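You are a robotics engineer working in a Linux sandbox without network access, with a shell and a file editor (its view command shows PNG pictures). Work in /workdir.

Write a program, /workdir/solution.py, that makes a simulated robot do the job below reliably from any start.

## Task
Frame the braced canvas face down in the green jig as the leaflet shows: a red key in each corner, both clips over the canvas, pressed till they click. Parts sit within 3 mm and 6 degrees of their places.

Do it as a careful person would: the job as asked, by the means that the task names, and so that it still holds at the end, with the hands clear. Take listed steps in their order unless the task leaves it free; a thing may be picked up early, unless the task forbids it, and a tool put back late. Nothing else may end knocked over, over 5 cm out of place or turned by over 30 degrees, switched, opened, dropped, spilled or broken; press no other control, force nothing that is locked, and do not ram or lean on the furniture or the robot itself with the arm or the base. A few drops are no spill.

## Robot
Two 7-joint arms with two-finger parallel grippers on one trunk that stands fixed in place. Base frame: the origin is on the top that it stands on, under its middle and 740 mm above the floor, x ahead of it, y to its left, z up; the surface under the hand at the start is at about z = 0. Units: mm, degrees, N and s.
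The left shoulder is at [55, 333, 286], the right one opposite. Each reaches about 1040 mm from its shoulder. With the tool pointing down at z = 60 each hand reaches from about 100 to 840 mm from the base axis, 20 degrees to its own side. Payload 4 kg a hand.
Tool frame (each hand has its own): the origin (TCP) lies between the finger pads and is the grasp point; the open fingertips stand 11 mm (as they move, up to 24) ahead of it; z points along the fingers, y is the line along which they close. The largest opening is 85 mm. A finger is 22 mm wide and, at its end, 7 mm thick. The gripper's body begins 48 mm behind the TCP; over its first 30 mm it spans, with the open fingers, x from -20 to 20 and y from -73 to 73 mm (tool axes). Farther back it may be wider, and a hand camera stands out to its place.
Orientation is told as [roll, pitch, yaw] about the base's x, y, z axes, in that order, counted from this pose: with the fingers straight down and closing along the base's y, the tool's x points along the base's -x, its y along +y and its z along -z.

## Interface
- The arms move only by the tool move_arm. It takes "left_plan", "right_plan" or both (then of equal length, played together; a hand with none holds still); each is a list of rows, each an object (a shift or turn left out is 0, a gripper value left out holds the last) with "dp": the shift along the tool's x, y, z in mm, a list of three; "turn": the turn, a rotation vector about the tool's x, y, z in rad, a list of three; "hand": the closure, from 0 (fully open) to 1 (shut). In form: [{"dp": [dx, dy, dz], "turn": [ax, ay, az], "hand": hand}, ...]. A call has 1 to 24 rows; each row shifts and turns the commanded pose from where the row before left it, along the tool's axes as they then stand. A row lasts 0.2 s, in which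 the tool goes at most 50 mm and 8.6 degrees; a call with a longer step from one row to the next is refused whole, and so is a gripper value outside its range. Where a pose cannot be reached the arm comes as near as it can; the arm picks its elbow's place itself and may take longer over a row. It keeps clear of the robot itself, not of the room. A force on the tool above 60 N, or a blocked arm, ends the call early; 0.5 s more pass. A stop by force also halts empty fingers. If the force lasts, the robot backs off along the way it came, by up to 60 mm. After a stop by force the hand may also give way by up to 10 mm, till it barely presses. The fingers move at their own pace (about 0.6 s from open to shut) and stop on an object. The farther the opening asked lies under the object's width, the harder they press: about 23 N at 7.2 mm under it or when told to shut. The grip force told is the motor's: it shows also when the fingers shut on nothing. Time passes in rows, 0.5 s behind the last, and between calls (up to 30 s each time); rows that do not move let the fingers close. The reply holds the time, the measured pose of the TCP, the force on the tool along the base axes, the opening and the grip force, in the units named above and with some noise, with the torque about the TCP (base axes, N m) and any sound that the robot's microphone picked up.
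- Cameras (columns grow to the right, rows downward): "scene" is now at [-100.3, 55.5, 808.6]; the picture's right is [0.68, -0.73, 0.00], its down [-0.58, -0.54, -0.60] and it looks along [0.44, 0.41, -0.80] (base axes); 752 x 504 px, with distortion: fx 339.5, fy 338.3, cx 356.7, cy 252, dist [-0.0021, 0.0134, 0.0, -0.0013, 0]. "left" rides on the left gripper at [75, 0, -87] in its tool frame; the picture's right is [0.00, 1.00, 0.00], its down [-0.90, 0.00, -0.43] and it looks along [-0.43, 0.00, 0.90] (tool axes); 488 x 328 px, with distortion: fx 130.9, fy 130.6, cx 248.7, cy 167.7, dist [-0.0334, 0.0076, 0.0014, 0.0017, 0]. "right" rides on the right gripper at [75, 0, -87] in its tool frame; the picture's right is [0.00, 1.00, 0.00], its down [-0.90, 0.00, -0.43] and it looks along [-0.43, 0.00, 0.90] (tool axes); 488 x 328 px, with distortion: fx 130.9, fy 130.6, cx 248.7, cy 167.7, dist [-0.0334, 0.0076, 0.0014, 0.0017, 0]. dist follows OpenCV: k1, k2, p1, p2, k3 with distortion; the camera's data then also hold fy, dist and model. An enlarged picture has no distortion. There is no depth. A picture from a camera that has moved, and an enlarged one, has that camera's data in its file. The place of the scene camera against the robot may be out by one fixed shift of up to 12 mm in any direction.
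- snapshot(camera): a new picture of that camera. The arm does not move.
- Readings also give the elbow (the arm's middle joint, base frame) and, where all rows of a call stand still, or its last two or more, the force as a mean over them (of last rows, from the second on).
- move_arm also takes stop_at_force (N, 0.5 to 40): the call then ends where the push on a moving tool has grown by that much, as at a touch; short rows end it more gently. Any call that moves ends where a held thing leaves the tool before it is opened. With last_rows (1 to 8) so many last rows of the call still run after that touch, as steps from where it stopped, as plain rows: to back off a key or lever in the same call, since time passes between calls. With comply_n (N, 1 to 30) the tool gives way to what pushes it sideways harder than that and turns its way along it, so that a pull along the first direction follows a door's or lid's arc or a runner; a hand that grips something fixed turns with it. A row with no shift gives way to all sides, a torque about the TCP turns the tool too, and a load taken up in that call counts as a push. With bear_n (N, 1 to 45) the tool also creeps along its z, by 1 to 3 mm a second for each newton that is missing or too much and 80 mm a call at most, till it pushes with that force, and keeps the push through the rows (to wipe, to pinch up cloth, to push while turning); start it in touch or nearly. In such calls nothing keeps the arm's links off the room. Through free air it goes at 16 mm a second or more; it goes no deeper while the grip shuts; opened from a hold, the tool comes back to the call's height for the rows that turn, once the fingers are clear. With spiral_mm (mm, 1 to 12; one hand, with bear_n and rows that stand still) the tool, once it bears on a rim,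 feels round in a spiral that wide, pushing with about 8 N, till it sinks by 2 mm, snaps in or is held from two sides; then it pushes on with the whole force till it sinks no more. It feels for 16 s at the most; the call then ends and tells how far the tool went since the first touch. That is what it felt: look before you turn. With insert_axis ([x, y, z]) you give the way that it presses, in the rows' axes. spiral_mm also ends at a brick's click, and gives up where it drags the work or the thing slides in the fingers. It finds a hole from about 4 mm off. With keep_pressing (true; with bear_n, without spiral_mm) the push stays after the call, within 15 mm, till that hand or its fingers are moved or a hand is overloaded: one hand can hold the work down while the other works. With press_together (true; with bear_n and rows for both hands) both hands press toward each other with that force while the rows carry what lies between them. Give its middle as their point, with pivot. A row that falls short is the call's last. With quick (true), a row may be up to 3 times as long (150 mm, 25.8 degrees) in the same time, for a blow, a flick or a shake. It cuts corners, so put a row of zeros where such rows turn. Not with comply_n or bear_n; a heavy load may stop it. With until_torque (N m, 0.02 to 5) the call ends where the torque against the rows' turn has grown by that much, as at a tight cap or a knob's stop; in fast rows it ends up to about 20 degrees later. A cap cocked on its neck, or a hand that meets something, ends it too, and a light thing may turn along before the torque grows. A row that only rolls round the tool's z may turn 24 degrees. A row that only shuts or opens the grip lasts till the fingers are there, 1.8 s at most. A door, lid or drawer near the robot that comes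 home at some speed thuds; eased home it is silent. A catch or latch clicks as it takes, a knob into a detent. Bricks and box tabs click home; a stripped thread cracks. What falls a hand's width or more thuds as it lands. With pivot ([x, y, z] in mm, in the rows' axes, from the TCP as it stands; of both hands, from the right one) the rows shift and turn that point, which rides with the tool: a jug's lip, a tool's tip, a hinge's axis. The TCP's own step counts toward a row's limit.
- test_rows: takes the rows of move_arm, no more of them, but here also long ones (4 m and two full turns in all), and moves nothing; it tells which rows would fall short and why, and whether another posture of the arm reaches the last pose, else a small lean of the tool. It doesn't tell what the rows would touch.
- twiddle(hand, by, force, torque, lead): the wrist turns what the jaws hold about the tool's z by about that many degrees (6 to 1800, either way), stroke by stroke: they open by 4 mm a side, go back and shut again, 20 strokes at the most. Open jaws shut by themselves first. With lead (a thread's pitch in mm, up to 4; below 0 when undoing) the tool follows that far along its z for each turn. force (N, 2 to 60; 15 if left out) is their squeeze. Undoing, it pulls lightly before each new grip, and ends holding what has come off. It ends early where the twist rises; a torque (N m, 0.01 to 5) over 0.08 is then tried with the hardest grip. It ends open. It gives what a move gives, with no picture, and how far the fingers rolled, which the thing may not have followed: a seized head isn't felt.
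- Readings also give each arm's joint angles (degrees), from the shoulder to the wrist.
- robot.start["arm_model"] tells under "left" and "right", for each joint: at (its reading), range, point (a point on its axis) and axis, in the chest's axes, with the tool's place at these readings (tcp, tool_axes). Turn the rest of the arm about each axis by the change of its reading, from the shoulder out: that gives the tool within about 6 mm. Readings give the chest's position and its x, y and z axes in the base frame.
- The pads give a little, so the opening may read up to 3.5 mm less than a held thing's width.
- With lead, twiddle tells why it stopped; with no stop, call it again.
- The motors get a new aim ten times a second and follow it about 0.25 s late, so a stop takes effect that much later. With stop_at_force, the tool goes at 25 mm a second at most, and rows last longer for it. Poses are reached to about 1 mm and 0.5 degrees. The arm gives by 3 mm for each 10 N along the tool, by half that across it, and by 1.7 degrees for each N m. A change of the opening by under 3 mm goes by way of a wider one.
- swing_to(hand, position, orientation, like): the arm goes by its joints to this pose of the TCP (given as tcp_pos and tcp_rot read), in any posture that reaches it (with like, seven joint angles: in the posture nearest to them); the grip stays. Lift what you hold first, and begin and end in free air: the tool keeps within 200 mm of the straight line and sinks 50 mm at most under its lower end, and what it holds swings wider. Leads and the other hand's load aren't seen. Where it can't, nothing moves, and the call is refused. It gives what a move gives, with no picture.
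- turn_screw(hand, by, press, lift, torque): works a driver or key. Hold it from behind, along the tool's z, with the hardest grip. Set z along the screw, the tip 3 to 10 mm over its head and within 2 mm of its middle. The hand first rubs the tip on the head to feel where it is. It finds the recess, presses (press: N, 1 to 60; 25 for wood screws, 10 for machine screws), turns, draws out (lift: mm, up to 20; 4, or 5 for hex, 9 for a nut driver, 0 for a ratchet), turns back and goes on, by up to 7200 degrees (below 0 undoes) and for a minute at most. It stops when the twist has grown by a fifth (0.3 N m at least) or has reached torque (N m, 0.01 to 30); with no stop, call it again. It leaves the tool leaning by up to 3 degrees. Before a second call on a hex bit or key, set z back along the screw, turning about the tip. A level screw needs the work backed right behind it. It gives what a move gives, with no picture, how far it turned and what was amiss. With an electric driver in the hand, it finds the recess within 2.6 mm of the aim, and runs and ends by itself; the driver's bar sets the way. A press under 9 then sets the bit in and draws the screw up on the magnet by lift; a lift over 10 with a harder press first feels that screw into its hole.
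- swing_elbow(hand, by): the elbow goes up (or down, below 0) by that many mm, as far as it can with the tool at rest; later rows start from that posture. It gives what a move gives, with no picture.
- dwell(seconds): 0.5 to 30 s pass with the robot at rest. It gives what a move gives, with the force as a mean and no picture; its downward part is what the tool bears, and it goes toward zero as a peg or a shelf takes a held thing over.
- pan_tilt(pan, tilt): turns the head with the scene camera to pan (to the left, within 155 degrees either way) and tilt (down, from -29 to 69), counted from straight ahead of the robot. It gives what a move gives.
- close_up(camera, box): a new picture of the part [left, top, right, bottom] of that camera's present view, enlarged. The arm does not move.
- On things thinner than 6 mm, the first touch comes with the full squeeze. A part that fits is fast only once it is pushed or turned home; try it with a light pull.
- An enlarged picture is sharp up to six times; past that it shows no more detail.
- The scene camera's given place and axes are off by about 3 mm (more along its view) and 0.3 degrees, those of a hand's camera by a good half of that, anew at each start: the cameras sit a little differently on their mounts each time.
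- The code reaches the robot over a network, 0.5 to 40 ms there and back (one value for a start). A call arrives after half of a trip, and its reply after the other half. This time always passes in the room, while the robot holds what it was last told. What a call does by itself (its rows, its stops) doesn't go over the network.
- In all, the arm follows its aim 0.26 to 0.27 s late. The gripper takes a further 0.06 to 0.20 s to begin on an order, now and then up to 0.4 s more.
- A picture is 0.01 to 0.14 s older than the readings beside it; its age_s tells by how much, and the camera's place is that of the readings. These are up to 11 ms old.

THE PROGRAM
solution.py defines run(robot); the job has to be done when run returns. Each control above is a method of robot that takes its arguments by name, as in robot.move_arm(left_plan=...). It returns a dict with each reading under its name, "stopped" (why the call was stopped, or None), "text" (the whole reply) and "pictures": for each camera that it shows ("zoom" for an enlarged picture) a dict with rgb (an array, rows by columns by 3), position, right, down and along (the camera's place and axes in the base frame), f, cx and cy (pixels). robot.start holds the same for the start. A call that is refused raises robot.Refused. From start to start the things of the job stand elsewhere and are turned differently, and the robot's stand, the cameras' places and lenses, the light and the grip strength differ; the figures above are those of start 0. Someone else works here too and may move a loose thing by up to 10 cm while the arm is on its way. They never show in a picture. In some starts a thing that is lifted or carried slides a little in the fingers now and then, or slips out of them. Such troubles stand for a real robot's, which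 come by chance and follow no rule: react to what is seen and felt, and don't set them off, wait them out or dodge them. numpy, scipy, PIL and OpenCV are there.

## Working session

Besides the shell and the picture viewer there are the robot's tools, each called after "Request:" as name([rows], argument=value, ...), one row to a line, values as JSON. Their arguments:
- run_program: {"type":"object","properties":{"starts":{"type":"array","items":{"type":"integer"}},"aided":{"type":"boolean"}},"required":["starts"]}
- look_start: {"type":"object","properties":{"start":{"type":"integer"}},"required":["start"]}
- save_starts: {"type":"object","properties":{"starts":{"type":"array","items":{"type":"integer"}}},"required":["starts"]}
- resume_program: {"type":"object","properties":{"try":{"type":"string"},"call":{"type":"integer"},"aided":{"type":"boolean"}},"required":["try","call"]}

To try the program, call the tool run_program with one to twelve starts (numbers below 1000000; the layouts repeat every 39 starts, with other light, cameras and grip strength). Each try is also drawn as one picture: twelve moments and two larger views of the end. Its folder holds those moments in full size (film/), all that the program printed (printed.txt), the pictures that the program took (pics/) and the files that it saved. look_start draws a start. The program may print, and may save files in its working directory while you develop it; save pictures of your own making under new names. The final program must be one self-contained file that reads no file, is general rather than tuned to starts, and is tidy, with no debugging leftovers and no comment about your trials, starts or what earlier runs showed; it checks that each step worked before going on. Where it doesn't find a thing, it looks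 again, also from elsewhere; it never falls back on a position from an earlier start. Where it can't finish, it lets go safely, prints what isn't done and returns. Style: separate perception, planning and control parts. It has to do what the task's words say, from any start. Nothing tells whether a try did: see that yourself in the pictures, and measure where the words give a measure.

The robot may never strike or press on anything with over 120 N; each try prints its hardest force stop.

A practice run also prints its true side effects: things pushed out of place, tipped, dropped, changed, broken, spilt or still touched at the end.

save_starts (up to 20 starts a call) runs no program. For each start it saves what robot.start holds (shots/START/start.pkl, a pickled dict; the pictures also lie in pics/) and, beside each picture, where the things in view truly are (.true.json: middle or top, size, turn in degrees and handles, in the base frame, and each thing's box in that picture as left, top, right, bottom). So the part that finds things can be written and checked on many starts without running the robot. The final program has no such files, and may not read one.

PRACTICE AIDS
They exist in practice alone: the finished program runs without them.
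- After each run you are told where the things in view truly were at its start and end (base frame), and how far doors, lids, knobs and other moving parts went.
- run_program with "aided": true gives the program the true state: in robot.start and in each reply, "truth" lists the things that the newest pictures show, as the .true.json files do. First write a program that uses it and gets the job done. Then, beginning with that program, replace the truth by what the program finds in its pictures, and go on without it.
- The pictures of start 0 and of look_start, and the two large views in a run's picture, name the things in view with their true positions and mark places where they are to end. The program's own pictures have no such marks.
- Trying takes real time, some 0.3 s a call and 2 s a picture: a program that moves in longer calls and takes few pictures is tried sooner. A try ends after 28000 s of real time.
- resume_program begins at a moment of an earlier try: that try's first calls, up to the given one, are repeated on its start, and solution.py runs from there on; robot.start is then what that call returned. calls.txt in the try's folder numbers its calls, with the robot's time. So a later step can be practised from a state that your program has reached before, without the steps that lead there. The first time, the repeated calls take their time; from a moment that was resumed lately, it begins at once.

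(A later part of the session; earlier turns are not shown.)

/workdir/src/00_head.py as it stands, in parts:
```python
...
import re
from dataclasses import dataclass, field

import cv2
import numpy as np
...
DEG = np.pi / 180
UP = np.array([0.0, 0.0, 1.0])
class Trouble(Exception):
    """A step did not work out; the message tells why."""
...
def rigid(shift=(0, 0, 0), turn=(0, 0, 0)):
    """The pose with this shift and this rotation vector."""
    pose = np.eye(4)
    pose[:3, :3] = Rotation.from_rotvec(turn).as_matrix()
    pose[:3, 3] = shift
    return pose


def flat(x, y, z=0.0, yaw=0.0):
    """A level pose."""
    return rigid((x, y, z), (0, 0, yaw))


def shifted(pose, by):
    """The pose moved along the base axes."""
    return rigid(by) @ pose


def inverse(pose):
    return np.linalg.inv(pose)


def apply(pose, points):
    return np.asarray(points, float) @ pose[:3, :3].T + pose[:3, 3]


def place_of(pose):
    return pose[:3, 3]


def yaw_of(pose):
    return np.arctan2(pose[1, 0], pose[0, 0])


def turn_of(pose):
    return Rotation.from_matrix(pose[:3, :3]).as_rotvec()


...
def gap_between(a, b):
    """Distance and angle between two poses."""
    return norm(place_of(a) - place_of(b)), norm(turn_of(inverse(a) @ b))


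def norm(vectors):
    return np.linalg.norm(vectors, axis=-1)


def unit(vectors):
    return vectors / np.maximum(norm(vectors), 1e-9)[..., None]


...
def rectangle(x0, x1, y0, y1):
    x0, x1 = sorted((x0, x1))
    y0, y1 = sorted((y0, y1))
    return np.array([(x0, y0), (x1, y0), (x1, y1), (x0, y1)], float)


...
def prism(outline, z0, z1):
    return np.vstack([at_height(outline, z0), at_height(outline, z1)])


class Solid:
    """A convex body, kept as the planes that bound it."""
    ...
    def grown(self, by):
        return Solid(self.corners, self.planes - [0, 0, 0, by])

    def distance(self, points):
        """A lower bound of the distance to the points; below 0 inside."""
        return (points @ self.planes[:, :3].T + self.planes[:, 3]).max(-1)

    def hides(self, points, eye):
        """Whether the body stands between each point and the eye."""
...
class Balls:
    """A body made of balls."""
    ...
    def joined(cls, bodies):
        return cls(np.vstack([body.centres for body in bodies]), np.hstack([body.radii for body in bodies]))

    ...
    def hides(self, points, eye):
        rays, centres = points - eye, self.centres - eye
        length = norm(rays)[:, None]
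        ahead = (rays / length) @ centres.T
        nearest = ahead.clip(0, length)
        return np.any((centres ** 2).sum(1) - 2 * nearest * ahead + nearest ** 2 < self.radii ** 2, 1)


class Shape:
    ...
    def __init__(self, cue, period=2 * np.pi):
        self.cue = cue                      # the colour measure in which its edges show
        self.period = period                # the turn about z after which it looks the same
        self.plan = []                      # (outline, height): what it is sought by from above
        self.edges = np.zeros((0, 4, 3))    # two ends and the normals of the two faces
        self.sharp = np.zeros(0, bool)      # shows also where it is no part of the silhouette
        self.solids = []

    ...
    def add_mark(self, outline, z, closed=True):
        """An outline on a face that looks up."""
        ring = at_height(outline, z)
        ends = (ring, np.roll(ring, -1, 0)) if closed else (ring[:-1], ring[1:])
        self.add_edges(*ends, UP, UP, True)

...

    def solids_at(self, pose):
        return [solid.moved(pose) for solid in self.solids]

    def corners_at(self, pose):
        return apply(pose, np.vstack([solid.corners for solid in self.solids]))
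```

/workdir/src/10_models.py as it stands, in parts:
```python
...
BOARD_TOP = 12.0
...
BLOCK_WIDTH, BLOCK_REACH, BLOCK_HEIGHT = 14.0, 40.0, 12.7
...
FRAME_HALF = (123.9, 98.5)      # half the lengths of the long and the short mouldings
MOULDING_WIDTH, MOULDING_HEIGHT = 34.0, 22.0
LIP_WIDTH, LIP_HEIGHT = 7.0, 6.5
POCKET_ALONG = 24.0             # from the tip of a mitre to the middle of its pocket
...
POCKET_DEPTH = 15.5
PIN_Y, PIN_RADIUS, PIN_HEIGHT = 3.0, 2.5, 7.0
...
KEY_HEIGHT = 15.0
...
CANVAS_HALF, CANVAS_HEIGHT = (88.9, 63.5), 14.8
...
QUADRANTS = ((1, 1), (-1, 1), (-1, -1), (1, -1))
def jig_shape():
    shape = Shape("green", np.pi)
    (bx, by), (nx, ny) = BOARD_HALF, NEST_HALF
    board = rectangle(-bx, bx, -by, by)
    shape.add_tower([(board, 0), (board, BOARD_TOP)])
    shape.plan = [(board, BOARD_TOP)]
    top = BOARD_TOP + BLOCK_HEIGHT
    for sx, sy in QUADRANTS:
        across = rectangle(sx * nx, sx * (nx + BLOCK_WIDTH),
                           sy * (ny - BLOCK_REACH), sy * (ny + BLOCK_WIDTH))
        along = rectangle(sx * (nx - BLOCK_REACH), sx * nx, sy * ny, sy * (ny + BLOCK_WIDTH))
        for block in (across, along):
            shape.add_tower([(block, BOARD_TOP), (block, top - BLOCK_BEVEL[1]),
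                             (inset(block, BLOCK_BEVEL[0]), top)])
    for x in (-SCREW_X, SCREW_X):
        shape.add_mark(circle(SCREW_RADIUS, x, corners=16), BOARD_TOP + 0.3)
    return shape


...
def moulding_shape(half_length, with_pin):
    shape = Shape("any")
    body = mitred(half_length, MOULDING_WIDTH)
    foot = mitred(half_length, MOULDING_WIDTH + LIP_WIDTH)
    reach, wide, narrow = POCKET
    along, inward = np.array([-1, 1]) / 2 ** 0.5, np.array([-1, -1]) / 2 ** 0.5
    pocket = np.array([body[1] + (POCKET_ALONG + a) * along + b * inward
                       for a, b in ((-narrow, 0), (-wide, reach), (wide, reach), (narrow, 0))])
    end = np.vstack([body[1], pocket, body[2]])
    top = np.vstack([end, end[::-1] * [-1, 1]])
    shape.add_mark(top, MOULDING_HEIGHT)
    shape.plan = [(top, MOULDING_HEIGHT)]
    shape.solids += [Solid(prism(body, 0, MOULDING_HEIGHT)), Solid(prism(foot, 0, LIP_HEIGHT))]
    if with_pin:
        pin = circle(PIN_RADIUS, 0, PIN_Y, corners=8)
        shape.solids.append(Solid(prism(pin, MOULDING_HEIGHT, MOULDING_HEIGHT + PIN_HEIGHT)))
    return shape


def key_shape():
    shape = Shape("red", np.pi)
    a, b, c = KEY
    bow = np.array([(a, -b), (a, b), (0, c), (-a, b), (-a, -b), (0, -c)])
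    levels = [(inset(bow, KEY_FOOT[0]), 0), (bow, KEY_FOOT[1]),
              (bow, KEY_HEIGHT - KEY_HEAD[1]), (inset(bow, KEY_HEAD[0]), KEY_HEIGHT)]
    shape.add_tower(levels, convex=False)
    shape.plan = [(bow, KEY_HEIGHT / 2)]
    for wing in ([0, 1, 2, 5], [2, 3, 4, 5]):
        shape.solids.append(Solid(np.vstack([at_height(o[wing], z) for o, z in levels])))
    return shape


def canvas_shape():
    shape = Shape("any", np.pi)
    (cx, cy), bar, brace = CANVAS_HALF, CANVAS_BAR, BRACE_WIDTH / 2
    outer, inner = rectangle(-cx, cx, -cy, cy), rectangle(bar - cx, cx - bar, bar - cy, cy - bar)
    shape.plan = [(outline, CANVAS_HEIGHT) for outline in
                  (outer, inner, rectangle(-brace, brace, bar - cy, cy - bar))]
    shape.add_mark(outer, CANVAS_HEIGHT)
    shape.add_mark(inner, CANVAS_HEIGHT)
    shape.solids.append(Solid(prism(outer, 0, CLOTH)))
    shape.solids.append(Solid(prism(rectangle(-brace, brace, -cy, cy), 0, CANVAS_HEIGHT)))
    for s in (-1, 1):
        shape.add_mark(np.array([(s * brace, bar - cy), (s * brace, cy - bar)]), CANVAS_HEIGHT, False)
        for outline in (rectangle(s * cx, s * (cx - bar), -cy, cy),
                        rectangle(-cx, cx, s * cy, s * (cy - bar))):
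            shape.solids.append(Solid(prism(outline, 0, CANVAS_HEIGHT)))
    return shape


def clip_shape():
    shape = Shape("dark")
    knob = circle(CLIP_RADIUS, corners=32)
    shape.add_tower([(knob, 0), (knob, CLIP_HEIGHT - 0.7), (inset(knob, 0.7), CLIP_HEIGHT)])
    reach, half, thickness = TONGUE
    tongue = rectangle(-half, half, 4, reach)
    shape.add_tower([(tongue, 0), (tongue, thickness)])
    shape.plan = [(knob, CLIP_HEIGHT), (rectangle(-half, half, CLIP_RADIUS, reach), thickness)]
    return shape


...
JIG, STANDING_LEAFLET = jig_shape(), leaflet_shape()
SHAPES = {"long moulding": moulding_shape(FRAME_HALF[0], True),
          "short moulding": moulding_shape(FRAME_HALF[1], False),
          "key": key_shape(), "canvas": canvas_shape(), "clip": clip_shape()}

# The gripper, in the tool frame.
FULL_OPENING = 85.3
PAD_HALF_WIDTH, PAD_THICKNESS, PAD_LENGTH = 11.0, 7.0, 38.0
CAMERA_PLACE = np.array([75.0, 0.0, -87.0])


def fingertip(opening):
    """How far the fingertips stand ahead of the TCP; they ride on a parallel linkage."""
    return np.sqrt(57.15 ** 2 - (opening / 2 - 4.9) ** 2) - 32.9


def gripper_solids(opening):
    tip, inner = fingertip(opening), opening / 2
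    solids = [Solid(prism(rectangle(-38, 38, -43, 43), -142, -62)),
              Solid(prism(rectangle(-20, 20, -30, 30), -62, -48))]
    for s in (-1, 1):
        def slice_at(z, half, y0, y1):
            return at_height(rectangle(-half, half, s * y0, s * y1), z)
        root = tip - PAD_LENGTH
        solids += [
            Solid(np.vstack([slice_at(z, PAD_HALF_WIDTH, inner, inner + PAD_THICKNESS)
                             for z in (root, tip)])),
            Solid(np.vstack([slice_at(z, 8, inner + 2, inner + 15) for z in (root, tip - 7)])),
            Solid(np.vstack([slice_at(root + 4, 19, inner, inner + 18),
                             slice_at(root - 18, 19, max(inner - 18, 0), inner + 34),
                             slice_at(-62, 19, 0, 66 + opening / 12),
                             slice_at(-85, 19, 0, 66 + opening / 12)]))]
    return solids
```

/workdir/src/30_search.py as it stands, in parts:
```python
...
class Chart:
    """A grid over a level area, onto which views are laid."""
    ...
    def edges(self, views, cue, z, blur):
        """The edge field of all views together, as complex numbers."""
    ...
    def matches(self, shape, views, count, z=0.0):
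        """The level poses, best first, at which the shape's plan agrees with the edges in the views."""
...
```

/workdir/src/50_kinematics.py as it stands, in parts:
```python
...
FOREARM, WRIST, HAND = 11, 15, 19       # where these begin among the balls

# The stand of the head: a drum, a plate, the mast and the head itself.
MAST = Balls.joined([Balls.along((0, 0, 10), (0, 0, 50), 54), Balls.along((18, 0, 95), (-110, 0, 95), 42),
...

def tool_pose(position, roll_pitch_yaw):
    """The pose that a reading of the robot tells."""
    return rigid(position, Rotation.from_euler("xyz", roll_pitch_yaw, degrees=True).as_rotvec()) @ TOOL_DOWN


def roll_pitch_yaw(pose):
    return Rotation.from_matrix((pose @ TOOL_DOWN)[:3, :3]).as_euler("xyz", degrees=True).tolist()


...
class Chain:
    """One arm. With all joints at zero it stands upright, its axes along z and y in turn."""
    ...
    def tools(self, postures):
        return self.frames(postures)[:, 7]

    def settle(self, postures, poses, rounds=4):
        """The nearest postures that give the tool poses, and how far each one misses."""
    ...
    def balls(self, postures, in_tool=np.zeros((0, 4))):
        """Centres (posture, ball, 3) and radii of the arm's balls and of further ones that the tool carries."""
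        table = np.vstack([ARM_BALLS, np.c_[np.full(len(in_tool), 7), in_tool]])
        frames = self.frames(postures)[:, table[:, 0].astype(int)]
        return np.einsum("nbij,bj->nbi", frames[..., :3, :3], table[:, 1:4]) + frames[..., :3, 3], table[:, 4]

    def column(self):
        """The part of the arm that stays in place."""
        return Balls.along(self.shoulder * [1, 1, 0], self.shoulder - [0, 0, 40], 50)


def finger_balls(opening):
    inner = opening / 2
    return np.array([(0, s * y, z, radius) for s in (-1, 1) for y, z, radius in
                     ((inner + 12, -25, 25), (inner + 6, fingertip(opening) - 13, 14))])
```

```bash
cd /workdir
cat > src/20_fit.py <<'E'


# ======================================================================================
# Perception, part 1: pictures, and fitting a thing's edges to them
# ======================================================================================

ALL_MOVES = np.eye(6)                   # twists: shifts along and turns about x, y, z
LEVEL_MOVES = ALL_MOVES[[0, 1, 5]]      # those of a thing that lies on a surface


def camera_pose(picture):
    """The pose whose columns are the picture's right, down and along."""
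    axes = np.column_stack([picture["right"], picture["down"], picture["along"]])
    return rigid(picture["position"], Rotation.from_matrix(axes).as_rotvec())


class View:
    """A picture, the pose it was taken from, and the bodies that stood in the way."""

    def __init__(self, picture, pose, occluders=()):
        self.rgb = np.asarray(picture["rgb"])
        self.size = np.array(self.rgb.shape[1::-1])
        self.focal = np.array([picture["f"], picture.get("fy", picture["f"])])
        self.centre = np.array([picture["cx"], picture["cy"]]) - 0.5
        self.pose = pose
        self.occluders = list(occluders)
        self._images = {}

    @property
    def eye(self):
        return place_of(self.pose)

    def project(self, points):
        """Pixels of the points; far outside the picture for those behind the camera."""
        local = (np.asarray(points, float) - self.eye) @ self.pose[:3, :3]
        depth = local[..., 2:]
        return np.where(depth > 5, local[..., :2] / np.maximum(depth, 5), 9.0).clip(-9, 9) * self.focal + self.centre

    def contains(self, pixels, border=0):
        return np.all((pixels >= border) & (pixels <= self.size - 1 - border), -1)

    def unhidden(self, points, others=(), among=None):
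        seen = np.ones(len(points), bool) if among is None else among
        for body in itertools.chain(self.occluders, others):
            if not seen.any():
                break
            seen[seen] = ~body.hides(points[seen], self.eye)
        return seen

    def sees(self, points, border=0, others=()):
        return self.unhidden(points, others, self.contains(self.project(points), border))

    def pixels_per_mm(self, points):
        return self.focal[0] / np.maximum((points - self.eye) @ self.pose[:3, 2], 20)

    def colours(self, points):
        return sample(self.rgb.astype(np.float32), self.project(points))

    def cue(self, name):
        if name not in self._images:
            self._images[name] = colour_cue(self.rgb, name)
        return self._images[name]

    def edge_field(self, name, blur):
        key = name, round(blur, 1)
        if key not in self._images:
            self._images[key] = edge_field(self.cue(name), key[1])
        return self._images[key]


def sample(image, pixels):
    """Bilinear values of an image at an array of (column, row)."""
    grid = np.asarray(pixels, np.float32).reshape(len(pixels), -1, 2)
    values = cv2.remap(image, grid[..., 0], grid[..., 1], cv2.INTER_LINEAR, borderMode=cv2.BORDER_REPLICATE)
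    return values.reshape(pixels.shape[:-1] + (-1,))


def colour_cue(rgb, name):
    """Channels, free of the overall brightness, in which a kind of edge stands out."""
    image = cv2.GaussianBlur(rgb.astype(np.float32), (0, 0), 0.6)
    r, g, b = np.moveaxis(image, -1, 0)
    grey = (r + g + b) / 3
    level = cv2.GaussianBlur(grey, (0, 0), 6) + 12
    if name == "red":
        channels = [np.maximum(r - 1.25 * g - 4, 0) / level]
    elif name == "green":
        channels = [2.5 * (g - r) / level]
    elif name == "dark":
        channels = [np.log(grey + 8), 3 * cv2.GaussianBlur(np.log((b + 8) / (r + 8)), (0, 0), 1)]
    else:
        channels = [grey / level, 0.7 * (r - b) / level]
    return np.stack(channels, -1)


def edge_field(cue, blur, valid=np.s_[:]):
    """At each pixel, the direction across an edge (doubled angle) times its strength from 0 to 1."""
    gx, gy = (cv2.Sobel(cue, cv2.CV_32F, *order, scale=1 / 8).reshape(cue.shape) for order in ((1, 0), (0, 1)))
    tensor = np.stack([(gx * gx - gy * gy).sum(-1), 2 * (gx * gy).sum(-1), (gx * gx + gy * gy).sum(-1)], -1)
    tensor = cv2.GaussianBlur(tensor, (0, 0), 0.8)
    energy = tensor[..., 2]
    grain = max(6 * float(np.median(energy[valid].ravel()[::7])), 0.012 ** 2)
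    scale = energy + grain + 0.5 * cv2.GaussianBlur(energy, (0, 0), 4)
    return cv2.GaussianBlur(tensor[..., :2] / scale[..., None], (0, 0), blur) * float(np.sqrt(1 + blur * blur / 2))


class EdgePoints:
    """Points along those edges of a shape that one view shows."""

    def __init__(self, shape, pose, view, others=(), spacing=6.0):
        a, b, normal_a, normal_b = np.moveaxis(shape.edges, 1, 0)
        to_eye = apply(inverse(pose), view.eye) - (a + b) / 2
        front_a, front_b = (normal_a * to_eye).sum(1) > 0, (normal_b * to_eye).sum(1) > 0
        shown = (front_a != front_b) | (shape.sharp & front_a & front_b)
        a, b = a[shown], b[shown]
        pixels = norm(b - a) * view.focal[0] / norm(to_eye[shown])
        counts = np.clip(np.round(pixels / spacing), 1, 150).astype(int)
        edge = np.repeat(np.arange(len(a)), counts)
        share = (np.arange(len(edge)) - (np.cumsum(counts) - counts)[edge] + 0.5) / counts[edge]
        points = apply(pose, a[edge] + share[:, None] * (b - a)[edge])
        along = view.project(points + 0.1 * unit(b - a)[edge] @ pose[:3, :3].T) - view.project(points)
        own = [solid.grown(-0.15) for solid in shape.solids_at(pose)]
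        keep = view.sees(points, 4, itertools.chain(own, others))
        keep &= norm(along) > 0.03 * view.pixels_per_mm(points)
        self.view, self.points = view, points[keep]
        self.pixels = view.project(self.points)
        self.along = unit(along[keep])
        self.across = self.along[:, ::-1] * [-1, 1]

    def __len__(self):
        return len(self.points)

    def flow(self, twists, pivot):
        """Pixel motion (point, twist, 2) for each unit twist about the pivot."""
        step = 1e-3 * (twists[:, :3] + np.cross(twists[:, 3:], self.points[:, None] - pivot))
        return (self.view.project(self.points[:, None] + step) - self.pixels[:, None]) * 1e3

    def rates(self, twists, pivot):
        """The part of that motion which goes across the edges."""
        return np.einsum("ntk,nk->nt", self.flow(twists, pivot), self.across)

    def match(self, cue, reach):
        """Offset across each edge, in pixels, to the best step near it, and how clear that is."""
        offsets = np.arange(-reach - 2, reach + 2.01, 0.5)
        lines = self.pixels[:, None] + offsets[:, None] * self.across[:, None]
        profile = sum(sample(self.view.cue(cue), lines + t * self.along[:, None]) for t in range(-2, 3)) / 5
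        energy = (np.gradient(profile, 0.5, axis=1) ** 2).sum(-1)
        strength = np.sqrt(ndimage.gaussian_filter1d(energy, 2.0 if cue == "dark" else 1.0, axis=1))
        is_peak = strength >= ndimage.maximum_filter1d(strength, 3, axis=1)
        is_peak[:, :2] = is_peak[:, -2:] = False
        best = np.argmax(strength * is_peak * np.exp(-0.5 * (offsets / reach) ** 2), 1).clip(1, len(offsets) - 2)
        rows = np.arange(len(best))
        before, peak, after = (strength[rows, best + i] for i in (-1, 0, 1))
        offset = offsets[best] + 0.25 * (before - after) / np.minimum(before - 2 * peak + after, -1e-9)
        clarity = is_peak[rows, best] * peak ** 2 / (peak ** 2 + 0.015 ** 2)
        return np.where(clarity > 0, offset, 0), clarity

    def doubled_angle(self):
        nx, ny = self.across.T
        return np.c_[nx * nx - ny * ny, 2 * nx * ny]


def edges_in(views, shape, pose, others=()):
    return [sight for sight in (EdgePoints(shape, pose, view, others) for view in views) if len(sight)]


@dataclass
class Fit:
    pose: np.ndarray
    score: float        # the share of the edges in sight that were found where the model has them
    count: int          # how many edge points were in sight


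def twisted(pose, twist, pivot):
    return rigid(pivot + twist[:3], twist[3:]) @ shifted(pose, -pivot)


def in_axes(frame, twists):
    """Twists given in the axes of a frame, in base axes."""
    return (twists.reshape(-1, 3) @ frame[:3, :3].T).reshape(-1, 6)


def vote(shape, pose, views, reach, turns, others=(), steps=8, twists=LEVEL_MOVES):
    """The pose whose edges the views bear out best, over a grid of two shifts and the turns."""
    step = reach / steps
    axis = np.arange(-steps, steps + 1) * step
    shifts = np.stack(np.meshgrid(axis, axis), -1).reshape(-1, 2).astype(np.float32)
    best = (-np.inf, pose)
    for turn in turns:
        turned = twisted(pose, turn * twists[2], place_of(pose))
        total, count = np.zeros(len(shifts)), 8
        for view in views:
            blur = float(np.clip(0.5 * step * view.pixels_per_mm(place_of(pose)), 1, 12))
            found = EdgePoints(shape, turned, view, others, spacing=max(5, 2 * blur))
            if len(found):
                moved = found.pixels[:, None] + shifts @ found.flow(twists[:2], place_of(pose))
                values = sample(view.edge_field(shape.cue, blur), moved) * view.contains(moved)[..., None]
                total += np.einsum("nsk,nk->s", values, found.doubled_angle())
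                count += len(found)
        i = np.argmax(total - 1e-6 * norm(shifts))
        if total[i] / count - 1e-6 * abs(turn) > best[0]:
            best = (total[i] / count - 1e-6 * abs(turn), shifted(turned, shifts[i] @ twists[:2, :3]))
    return best[1]


def robust_step(rates, offset, clarity, width, slack, moved):
    """The step that best explains the edges' offsets; `slack` is how far each unknown may be out."""
    step = np.zeros(len(slack))
    for _ in range(5):
        weight = clarity / (1 + ((offset - rates @ step) / (0.4 * width)) ** 2) ** 2 / 4
        normal = rates.T @ (weight[:, None] * rates) + np.diag(1 / slack ** 2)
        step = np.linalg.solve(normal, rates.T @ (weight * offset) - moved / slack ** 2)
    return step, float(np.mean(clarity * (np.abs(offset - rates @ step) < 1.3)))


def refine(shape, pose, views, others=(), twists=LEVEL_MOVES, slack=(5.0, 5.0, 0.1), reach=6.0):
    """Moves the pose by the twists till its edges lie on those in the views."""
    pivot, moved = place_of(pose), np.zeros(len(twists))
    for width in (reach, 0.6 * reach, max(0.35 * reach, 2.0), 2.0, 2.0):
        sights = edges_in(views, shape, pose, others)
        if not sights:
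            return Fit(pose, 0.0, 0)
        offset, clarity = np.hstack([sight.match(shape.cue, width) for sight in sights])
        rates = np.vstack([sight.rates(twists, pivot) for sight in sights])
        step, score = robust_step(rates, offset, clarity, width, np.array(slack), moved)
        moved += step
        pose = twisted(pose, step @ twists, pivot)
    return Fit(pose, score, len(offset))


def align(shape, pose, views, reach, turn, others=(), twists=LEVEL_MOVES):
    """Votes from coarse to fine within `reach` and `turn` of the pose."""
    scale = max(view.pixels_per_mm(place_of(pose)) for view in views)
    while True:
        step = max(reach / 8, 1.5 / scale)
        count = int(np.ceil(turn * shape.radius / (2 * step)))
        pose = vote(shape, pose, views, reach, np.linspace(-turn, turn, 2 * count + 1), others,
                    max(1, round(reach / step)), twists)
        if step * scale < 3.5:
            return pose
        reach, turn = 2.5 * step, min(turn, 4 * step / shape.radius)


def locate(shape, pose, views, reach, turn, others=()):
    """Where a thing lies that is within `reach` and `turn` about z of the pose."""
    return refine(shape, align(shape, pose, views, reach, turn, others), views, others)


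def fit_mount(shape, pose, views, others=()):
    """How a hand camera sits on its mount, from its views of a level thing at several turns of the hand.

    Gives the correction of the camera's pose, which the views have then taken on, and the thing's fit.
    """
    slack = np.r_[8, 8, 0.1, np.full(3, 2.0), np.full(3, 0.4 * DEG)]
    correction, moved = np.eye(4), np.zeros(9)
    for width in (14, 10, 7, 5, 3, 2, 2, 2):
        sights = edges_in(views, shape, pose, others)
        if not sights:
            return np.eye(4), Fit(pose, 0.0, 0)
        offset, clarity = np.hstack([sight.match(shape.cue, width) for sight in sights])
        rates = np.vstack([np.c_[sight.rates(LEVEL_MOVES, place_of(pose)),
                                 -sight.rates(in_axes(sight.view.pose, ALL_MOVES), sight.view.eye)]
                           for sight in sights])
        step, score = robust_step(rates, offset, clarity, width, slack, moved)
        moved += step
        pose = twisted(pose, step[:3] @ LEVEL_MOVES, place_of(pose))
        change = rigid(step[3:6], step[6:])
        correction = correction @ change
        for view in views:
            view.pose = view.pose @ change
    return correction, Fit(pose, score, len(offset))
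E
python - <<'E'
p='/workdir/src/00_head.py'; s=open(p).read()
s=s.replace('''        self.plan = []  ''','''        self.details = []                   # (point, radius): the places worth a close look
        self.plan = []  ''')
s=s.replace('''    def solids_at(self, pose):''','''    @cached_property
    def radius(self):
        return norm(self.corners_at(np.eye(4))[:, :2]).max()

    @cached_property
    def skin(self):
        """Points all over the shape, no more than a few mm apart."""
        return np.vstack([solid.points(self.radius / 10 + 2) for solid in self.solids])

    def solids_at(self, pose):''')
s=s.replace('''    def distance(self, points):
        """A lower bound''','''    def points(self, spacing):
        """Points on the lines between the corners."""
        points = np.vstack([np.linspace(a, b, int(norm(b - a) / spacing) + 2)
                            for a, b in itertools.combinations(self.corners, 2)])
        _, kept = np.unique(np.round(points / spacing), axis=0, return_index=True)
        return np.vstack([self.corners, points[kept]])

    def distance(self, points):
        """A lower bound''')
s=s.replace("from dataclasses import dataclass, field\n","from dataclasses import dataclass\nfrom functools import cached_property, lru_cache\n")
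open(p,'w').write(s)
p='/workdir/src/10_models.py'; s=open(p).read()
s=s.replace('''    top = BOARD_TOP + BLOCK_HEIGHT
''','''    shape.details = [((sx * nx, sy * ny, BOARD_TOP), 48) for sx, sy in QUADRANTS]
    top = BOARD_TOP + BLOCK_HEIGHT
''')
s=s.replace('''    shape.plan = [(top, MOULDING_HEIGHT)]
''','''    shape.plan = [(top, MOULDING_HEIGHT)]
    shape.details = [((s * (half_length - 24), 0, MOULDING_HEIGHT), 38) for s in (-1, 1)]
''')
s=s.replace('''    shape.plan = [(bow, KEY_HEIGHT / 2)]
''','''    shape.plan = [(bow, KEY_HEIGHT / 2)]
    shape.details = [((0, 0, KEY_HEIGHT), 26)]
''')
s=s.replace('''    shape.add_mark(outer, CANVAS_HEIGHT)
''','''    shape.details = [((sx * (cx - bar), sy * (cy - bar), CANVAS_HEIGHT), 45) for sx, sy in QUADRANTS]
    shape.add_mark(outer, CANVAS_HEIGHT)
''')
s=s.replace('''CLIP_RADIUS, reach), thickness)]
''','''CLIP_RADIUS, reach), thickness)]
    shape.details = [((0, 10, 5), 32)]
''')
s=s.replace('''"canvas": canvas_shape(), "clip": clip_shape()}
''','''"canvas": canvas_shape(), "clip": clip_shape()}


def frame_places():
    """For each kind of part, in the order of the leaflet, its places in the jig."""
    x, y = np.subtract(FRAME_HALF, MOULDING_WIDTH / 2)
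    key_x, key_y = np.subtract(FRAME_HALF, POCKET_ALONG / 2 ** 0.5)
    long_ones = [flat(0, -y, BOARD_TOP), flat(0, y, BOARD_TOP, np.pi)]
    return {"long moulding": long_ones,
            "short moulding": [flat(s * x, 0, BOARD_TOP, s * np.pi / 2) for s in (-1, 1)],
            "key": [flat(sx * key_x, sy * key_y, FRAME_TOP - POCKET_DEPTH, -sx * sy * np.pi / 4)
                    for sx, sy in QUADRANTS],
            "canvas": [flat(0, 0, BOARD_TOP + LIP_HEIGHT)],
            "clip": [pose @ flat(0, PIN_Y, MOULDING_HEIGHT) for pose in long_ones]}


PLACES = frame_places()
CARRIERS = {"key": 2, "canvas": 4, "clip": 1}       # on how many mouldings a part rests
''')
s=s.replace("LIP_WIDTH, LIP_HEIGHT =","FRAME_TOP = BOARD_TOP + MOULDING_HEIGHT\nLIP_WIDTH, LIP_HEIGHT =")
s=s.replace('''CAMERA_PLACE = np.array([75.0, 0.0, -87.0])
''','')
s=s.replace('''def gripper_solids(opening):
''','''@lru_cache(maxsize=None)
def gripper_solids(opening):
    """The body, the palm, and each finger's pad, back and links."""
''')
open(p,'w').write(s)
E
cat > src/35_world.py <<'E'


# ======================================================================================
# Perception, part 3: what is known of the table
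# ======================================================================================

TABLE_RIGHT = 640.0     # how far to the right of the jig its parts are sought
TALL_THINGS = 290.0     # the height kept clear of, further right than the parts lie


@dataclass(eq=False)
class Part:
    kind: str
    pose: np.ndarray
    rough: bool = True      # not yet measured from near by
    place: int = None       # which of its kind's places it has been fitted to

    @property
    def shape(self):
        return SHAPES[self.kind]

    def solids(self):
        return self.shape.solids_at(self.pose)


class World:
    """The jig's frame has x to the right and y toward the leaflet; the walls are square to it."""

    def __init__(self):
        self.jig = self.leaflet = None
        self.left = self.front = self.back = None
        self.right = TABLE_RIGHT
        self.parts = []

    def loose(self, kind):
        return [part for part in self.parts if part.kind == kind and part.place is None]

    def fitted(self, *kinds):
        return [part for part in self.parts if part.kind in kinds and part.place is not None]

    def missing(self, kind):
        return len(PLACES[kind]) - len(self.loose(kind)) - len(self.fitted(kind))

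    def open_places(self, kind):
        return sorted(set(range(len(PLACES[kind]))) - {part.place for part in self.fitted(kind)})

    def nominal(self, kind, place):
        return self.jig @ PLACES[kind][place]

    def carriers(self, kind, place):
        """The mouldings that a part rests on in its place."""
        point = place_of(self.nominal(kind, place))
        mouldings = self.fitted("long moulding", "short moulding")
        return sorted(mouldings, key=lambda part: part.solids()[0].distance(point))[:CARRIERS.get(kind, 0)]

    def seat(self, kind, place):
        """A place, moved along with the mouldings that it is on."""
        pose = self.nominal(kind, place)
        moves = [inverse(pose) @ part.pose @ inverse(self.nominal(part.kind, part.place)) @ pose
                 for part in self.carriers(kind, place)] or [np.eye(4)]
        x, y, yaw = np.mean([(move[0, 3], move[1, 3], yaw_of(move)) for move in moves], 0)
        return pose @ flat(x, y, 0, yaw)

    def things(self, without=None, near=None, within=np.inf):
        """The solids of the jig and the parts; with `near`, of those about that point."""
        bodies = [(JIG, self.jig)] + [(part.shape, part.pose) for part in self.parts if part is not without]
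        solids = [solid for shape, pose in bodies for solid in shape.solids_at(pose)]
        return [solid for solid in solids if near is None or solid.distance(near) < within]

    def leaflet_solids(self):
        return [] if self.leaflet is None else STANDING_LEAFLET.solids_at(self.leaflet)

    def furniture(self):
        """The walls, the leaflet, and whatever stands beyond the parts on the right."""
        def box(x0, x1, y0, y1, height):
            return Solid(prism(rectangle(x0, x1, y0, y1), -100, height)).moved(self.jig)
        return self.leaflet_solids() + [box(-3000, self.left, -3000, 3000, 3000), box(-3000, 3000, self.back, 3000, 3000),
                                        box(self.right, 3000, self.front, self.back, TALL_THINGS)]

    def table_chart(self, cell):
        return Chart(self.jig, (self.left, self.front), (TABLE_RIGHT, self.back), cell)
E
cat > src/70_control.py <<'E'


# ======================================================================================
# Control: the arms and the cameras
# ======================================================================================

ROWS_PER_CALL = 24
ROW_TURN = 7 * DEG


class Blocked(Trouble):
    """The arm met something that it should not have."""


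class Rig:
    """The robot, with its latest readings."""

    def __init__(self, robot):
        self.robot = robot
        self.reading = robot.start
        self.arms = [Arm(self, side) for side in ("left", "right")]

    def call(self, control, **arguments):
        try:
            reply = getattr(self.robot, control)(**arguments)
        except self.robot.Refused as refusal:
            raise Trouble(f"{control} was refused: {refusal}") from None
        if "left_tcp_pos" in reply:
            self.reading = reply
        return reply

    def other(self, arm):
        return self.arms[arm is self.arms[0]]


class Arm:
    """Moves one arm, and keeps track of the pose that it was last told to hold."""

    def __init__(self, rig, side):
        self.rig, self.side = rig, side
        self.chain = Chain(rig.reading["arm_model"][side], rig.reading["chest position"])
        self.aim = self.pose
        self.heard_click = False

    def read(self, name):
        return self.rig.reading[f"{self.side}_{name}"]

    @property
    def pose(self):
        return tool_pose(self.read("tcp_pos"), self.read("tcp_rot"))

    @property
    def posture(self):
        return np.array(self.read("joint angles")) * DEG

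    @property
    def opening(self):
        return float(np.clip(self.read("grip_width"), 0, FULL_OPENING))

    def body(self, with_hand=True):
        centres, radii = self.chain.balls(self.posture, finger_balls(self.opening))
        end = None if with_hand else HAND
        return Balls.joined([Balls(centres[0, :end], radii[:end]), self.chain.column()])

    def swing(self, posture, pose=None):
        """Goes by the joints, which also ends more exactly than rows do."""
        pose = self.chain.tools(posture)[0] if pose is None else pose
        reply = self.rig.call("swing_to", hand=self.side, position=place_of(pose).tolist(),
                              orientation=roll_pitch_yaw(pose), like=(posture / DEG).tolist())
        self.aim = self.pose if reply["stopped"] else pose
        if reply["stopped"]:
            raise Blocked(reply["stopped"])

    def follow(self, route):
        for posture in route:
            self.swing(posture)

    def trim(self, pose):
        """Goes the last few millimetres to a pose as exactly as the arm can."""
        for _ in range(2):
            self.swing(self.chain.settle(self.posture[None], pose)[0][0], pose)
            distance, angle = gap_between(self.pose, pose)
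            if distance < 0.6 and angle < 0.3 * DEG:
                break

    def play(self, rows, **options):
        reply = self.rig.call("move_arm", **{f"{self.side}_plan": rows}, **options)
        self.heard_click |= bool(re.search(r"heard:.*(snap|click)", reply["text"]))
        return reply["stopped"]

    def line(self, pose, step=20.0, touch=None, rest=1):
        """Goes straight to the pose, or till it pushes with `touch` newtons; tells whether it touched."""
        start, change = self.aim, inverse(self.aim) @ pose
        shift, turn = place_of(change), turn_of(change)
        count = int(np.ceil(max(norm(shift) / step, norm(turn) / ROW_TURN, 1)))
        rows = [{"dp": (shift @ rigid(turn=turn * i / count)[:3, :3] / count).tolist(), "turn": (turn / count).tolist()}
                for i in range(count)] + [{}] * rest
        options = {"stop_at_force": touch} if touch else {}
        for first in range(0, len(rows), ROWS_PER_CALL):
            stopped = self.play(rows[first:first + ROWS_PER_CALL], **options)
            if stopped and "as much as was asked" in stopped:
                share = apply(inverse(start), place_of(self.pose)) @ shift / max(shift @ shift, 1e-6)
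                self.aim = start @ rigid(share * shift, np.clip(share, 0, 1) * turn)
                return True
            if stopped:
                self.aim = self.pose
                raise Blocked(stopped)
        self.aim = pose
        return False

    def rise(self, by, step=15.0):
        self.line(shifted(self.aim, by * UP), step)

    def open_to(self, width):
        if abs(self.opening - width) > 1.5:
            self.play([{"hand": float(np.clip(1 - width / FULL_OPENING, 0, 1))}])

    def grip(self):
        self.play([{"hand": 1.0}, {}])
        return self.opening


class Camera:
    """Takes enlarged pictures, which have no distortion."""

    def __init__(self, rig, name):
        self.rig, self.name = rig, name
        self.lens = rig.robot.start["pictures"][name]

    def outlook(self, occluders):
        """What the camera would show now, without taking a picture."""
        return View(self.lens, self.pose(), occluders)

    def zoom(self, centre, times, occluders):
        size = np.array(np.shape(self.lens["rgb"])[1::-1])
        half = (size - 0.02) / (2 * np.clip(times, 1, 6))
        centre = np.clip(centre, half + 0.005, size - half - 0.005)
        reply = self.rig.call("close_up", camera=self.name, box=np.r_[centre - half, centre + half].tolist())
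        picture = reply["pictures"]["zoom"]
        return View(picture, self.corrected(camera_pose(picture)), occluders)


class HeadCamera(Camera):
    PAN_AXIS = np.array([-160.0, 0.0])

    def __init__(self, rig):
        super().__init__(rig, "scene")
        self.told = camera_pose(self.lens)
        self.correction = np.eye(4)

    def pose(self):
        return self.correction @ self.told

    def corrected(self, told):
        self.told = told
        return self.pose()

    def robot_in_view(self):
        return [Balls.joined([arm.body() for arm in self.rig.arms] + [STAND])]

    def turn(self, pan, tilt):
        """Turns the head; the next picture tells where the camera then is."""
        self.rig.call("pan_tilt", pan=float(np.clip(pan, -150, 150)), tilt=float(np.clip(tilt, 20, 68.5)))

    def face(self, point):
        x, y = point[:2] - self.PAN_AXIS
        self.turn(np.arctan2(y, x) / DEG, np.arctan2(self.told[2, 3] - point[2], np.hypot(x, y) - 70) / DEG)


class HandCamera(Camera):
    MOUNT = camera_pose({"position": (75, 0, -87), "right": (0, 1, 0),
                         "down": (-0.9024, 0, -0.431), "along": (-0.431, 0, 0.9024)})

    def __init__(self, rig, arm):
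        super().__init__(rig, arm.side)
        self.arm = arm
        self.offsets = []               # of the place that pictures tell from the one the readings give
        self.correction = np.eye(4)
        self.calibrated = False

    def pose(self):
        return self.arm.pose @ self.MOUNT @ self.correction

    def corrected(self, told):
        self.offsets.append(place_of(told) - place_of(self.arm.pose @ self.MOUNT))
        return shifted(told, -np.median(self.offsets, 0)) @ self.correction

    def robot_in_view(self):
        gripper = [solid.grown(1.0).moved(self.arm.pose) for solid in gripper_solids(round(self.arm.opening))]
        return gripper + [Balls.joined([self.arm.body(False), self.rig.other(self.arm).body(), MAST])]
E
python - <<'E'
p='/workdir/src/50_kinematics.py'; s=open(p).read()
a=s.index("# The stand of the head"); b=s.index("def tool_pose")
s=s[:a]+'''# What carries the head: a drum, a plate and a pole; and all that with the head itself.
STAND = Balls.joined([Balls.along((0, 0, 10), (0, 0, 50), 54), Balls.along((18, 0, 95), (-110, 0, 95), 42),
                      Balls.along((0, 0, 100), (-130, 0, 660), 24)])
MAST = Balls.joined([STAND, Balls([(-145, 0, 780)], 110)])


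'''+s[b:]
open(p,'w').write(s)
E
cat > tools/ex2.py <<'E'
import pickle
def run(robot):
    rig=Rig(robot); head=HeadCamera(rig); log=[]
    def z(c,t):
        v=head.zoom(c,t,head.robot_in_view()); log.append(dict(rgb=v.rgb,f=v.focal,c=v.centre,pose=v.pose,occ=(v.occluders[0].centres,v.occluders[0].radii))); return v
    v=z((376,252),1)
    m=Chart(np.eye(4),(-100,-700),(900,900),4).matches(JIG,[v],1)
    J=locate(JIG,m[0][1],[v],10,4*DEG).pose
    if (J[:3,1]@place_of(J))<0: J=J@flat(0,0,0,np.pi)
    for x in (400,0,-400):
        for y in (230,-170):
            P=apply(J,[(x+a,y+b,0) for a in (-200,200) for b in (-200,200)])
            if not head.outlook([]).contains(head.outlook([]).project(P)).all() and y==230:
                head.face(apply(J,(x,0,0))); z((376,252),1)
            o=head.outlook([]); c=P.mean(0)
            z(o.project(c),1.05/o.pixels_per_mm(c))
    pickle.dump(dict(log=log,J=J,start={k:v for k,v in robot.start.items()}),open('tiles.pkl','wb'))
E
cat src/*.py tools/ex2.py > solution.py; python -c "import solution"
```

```text
(no output)
```

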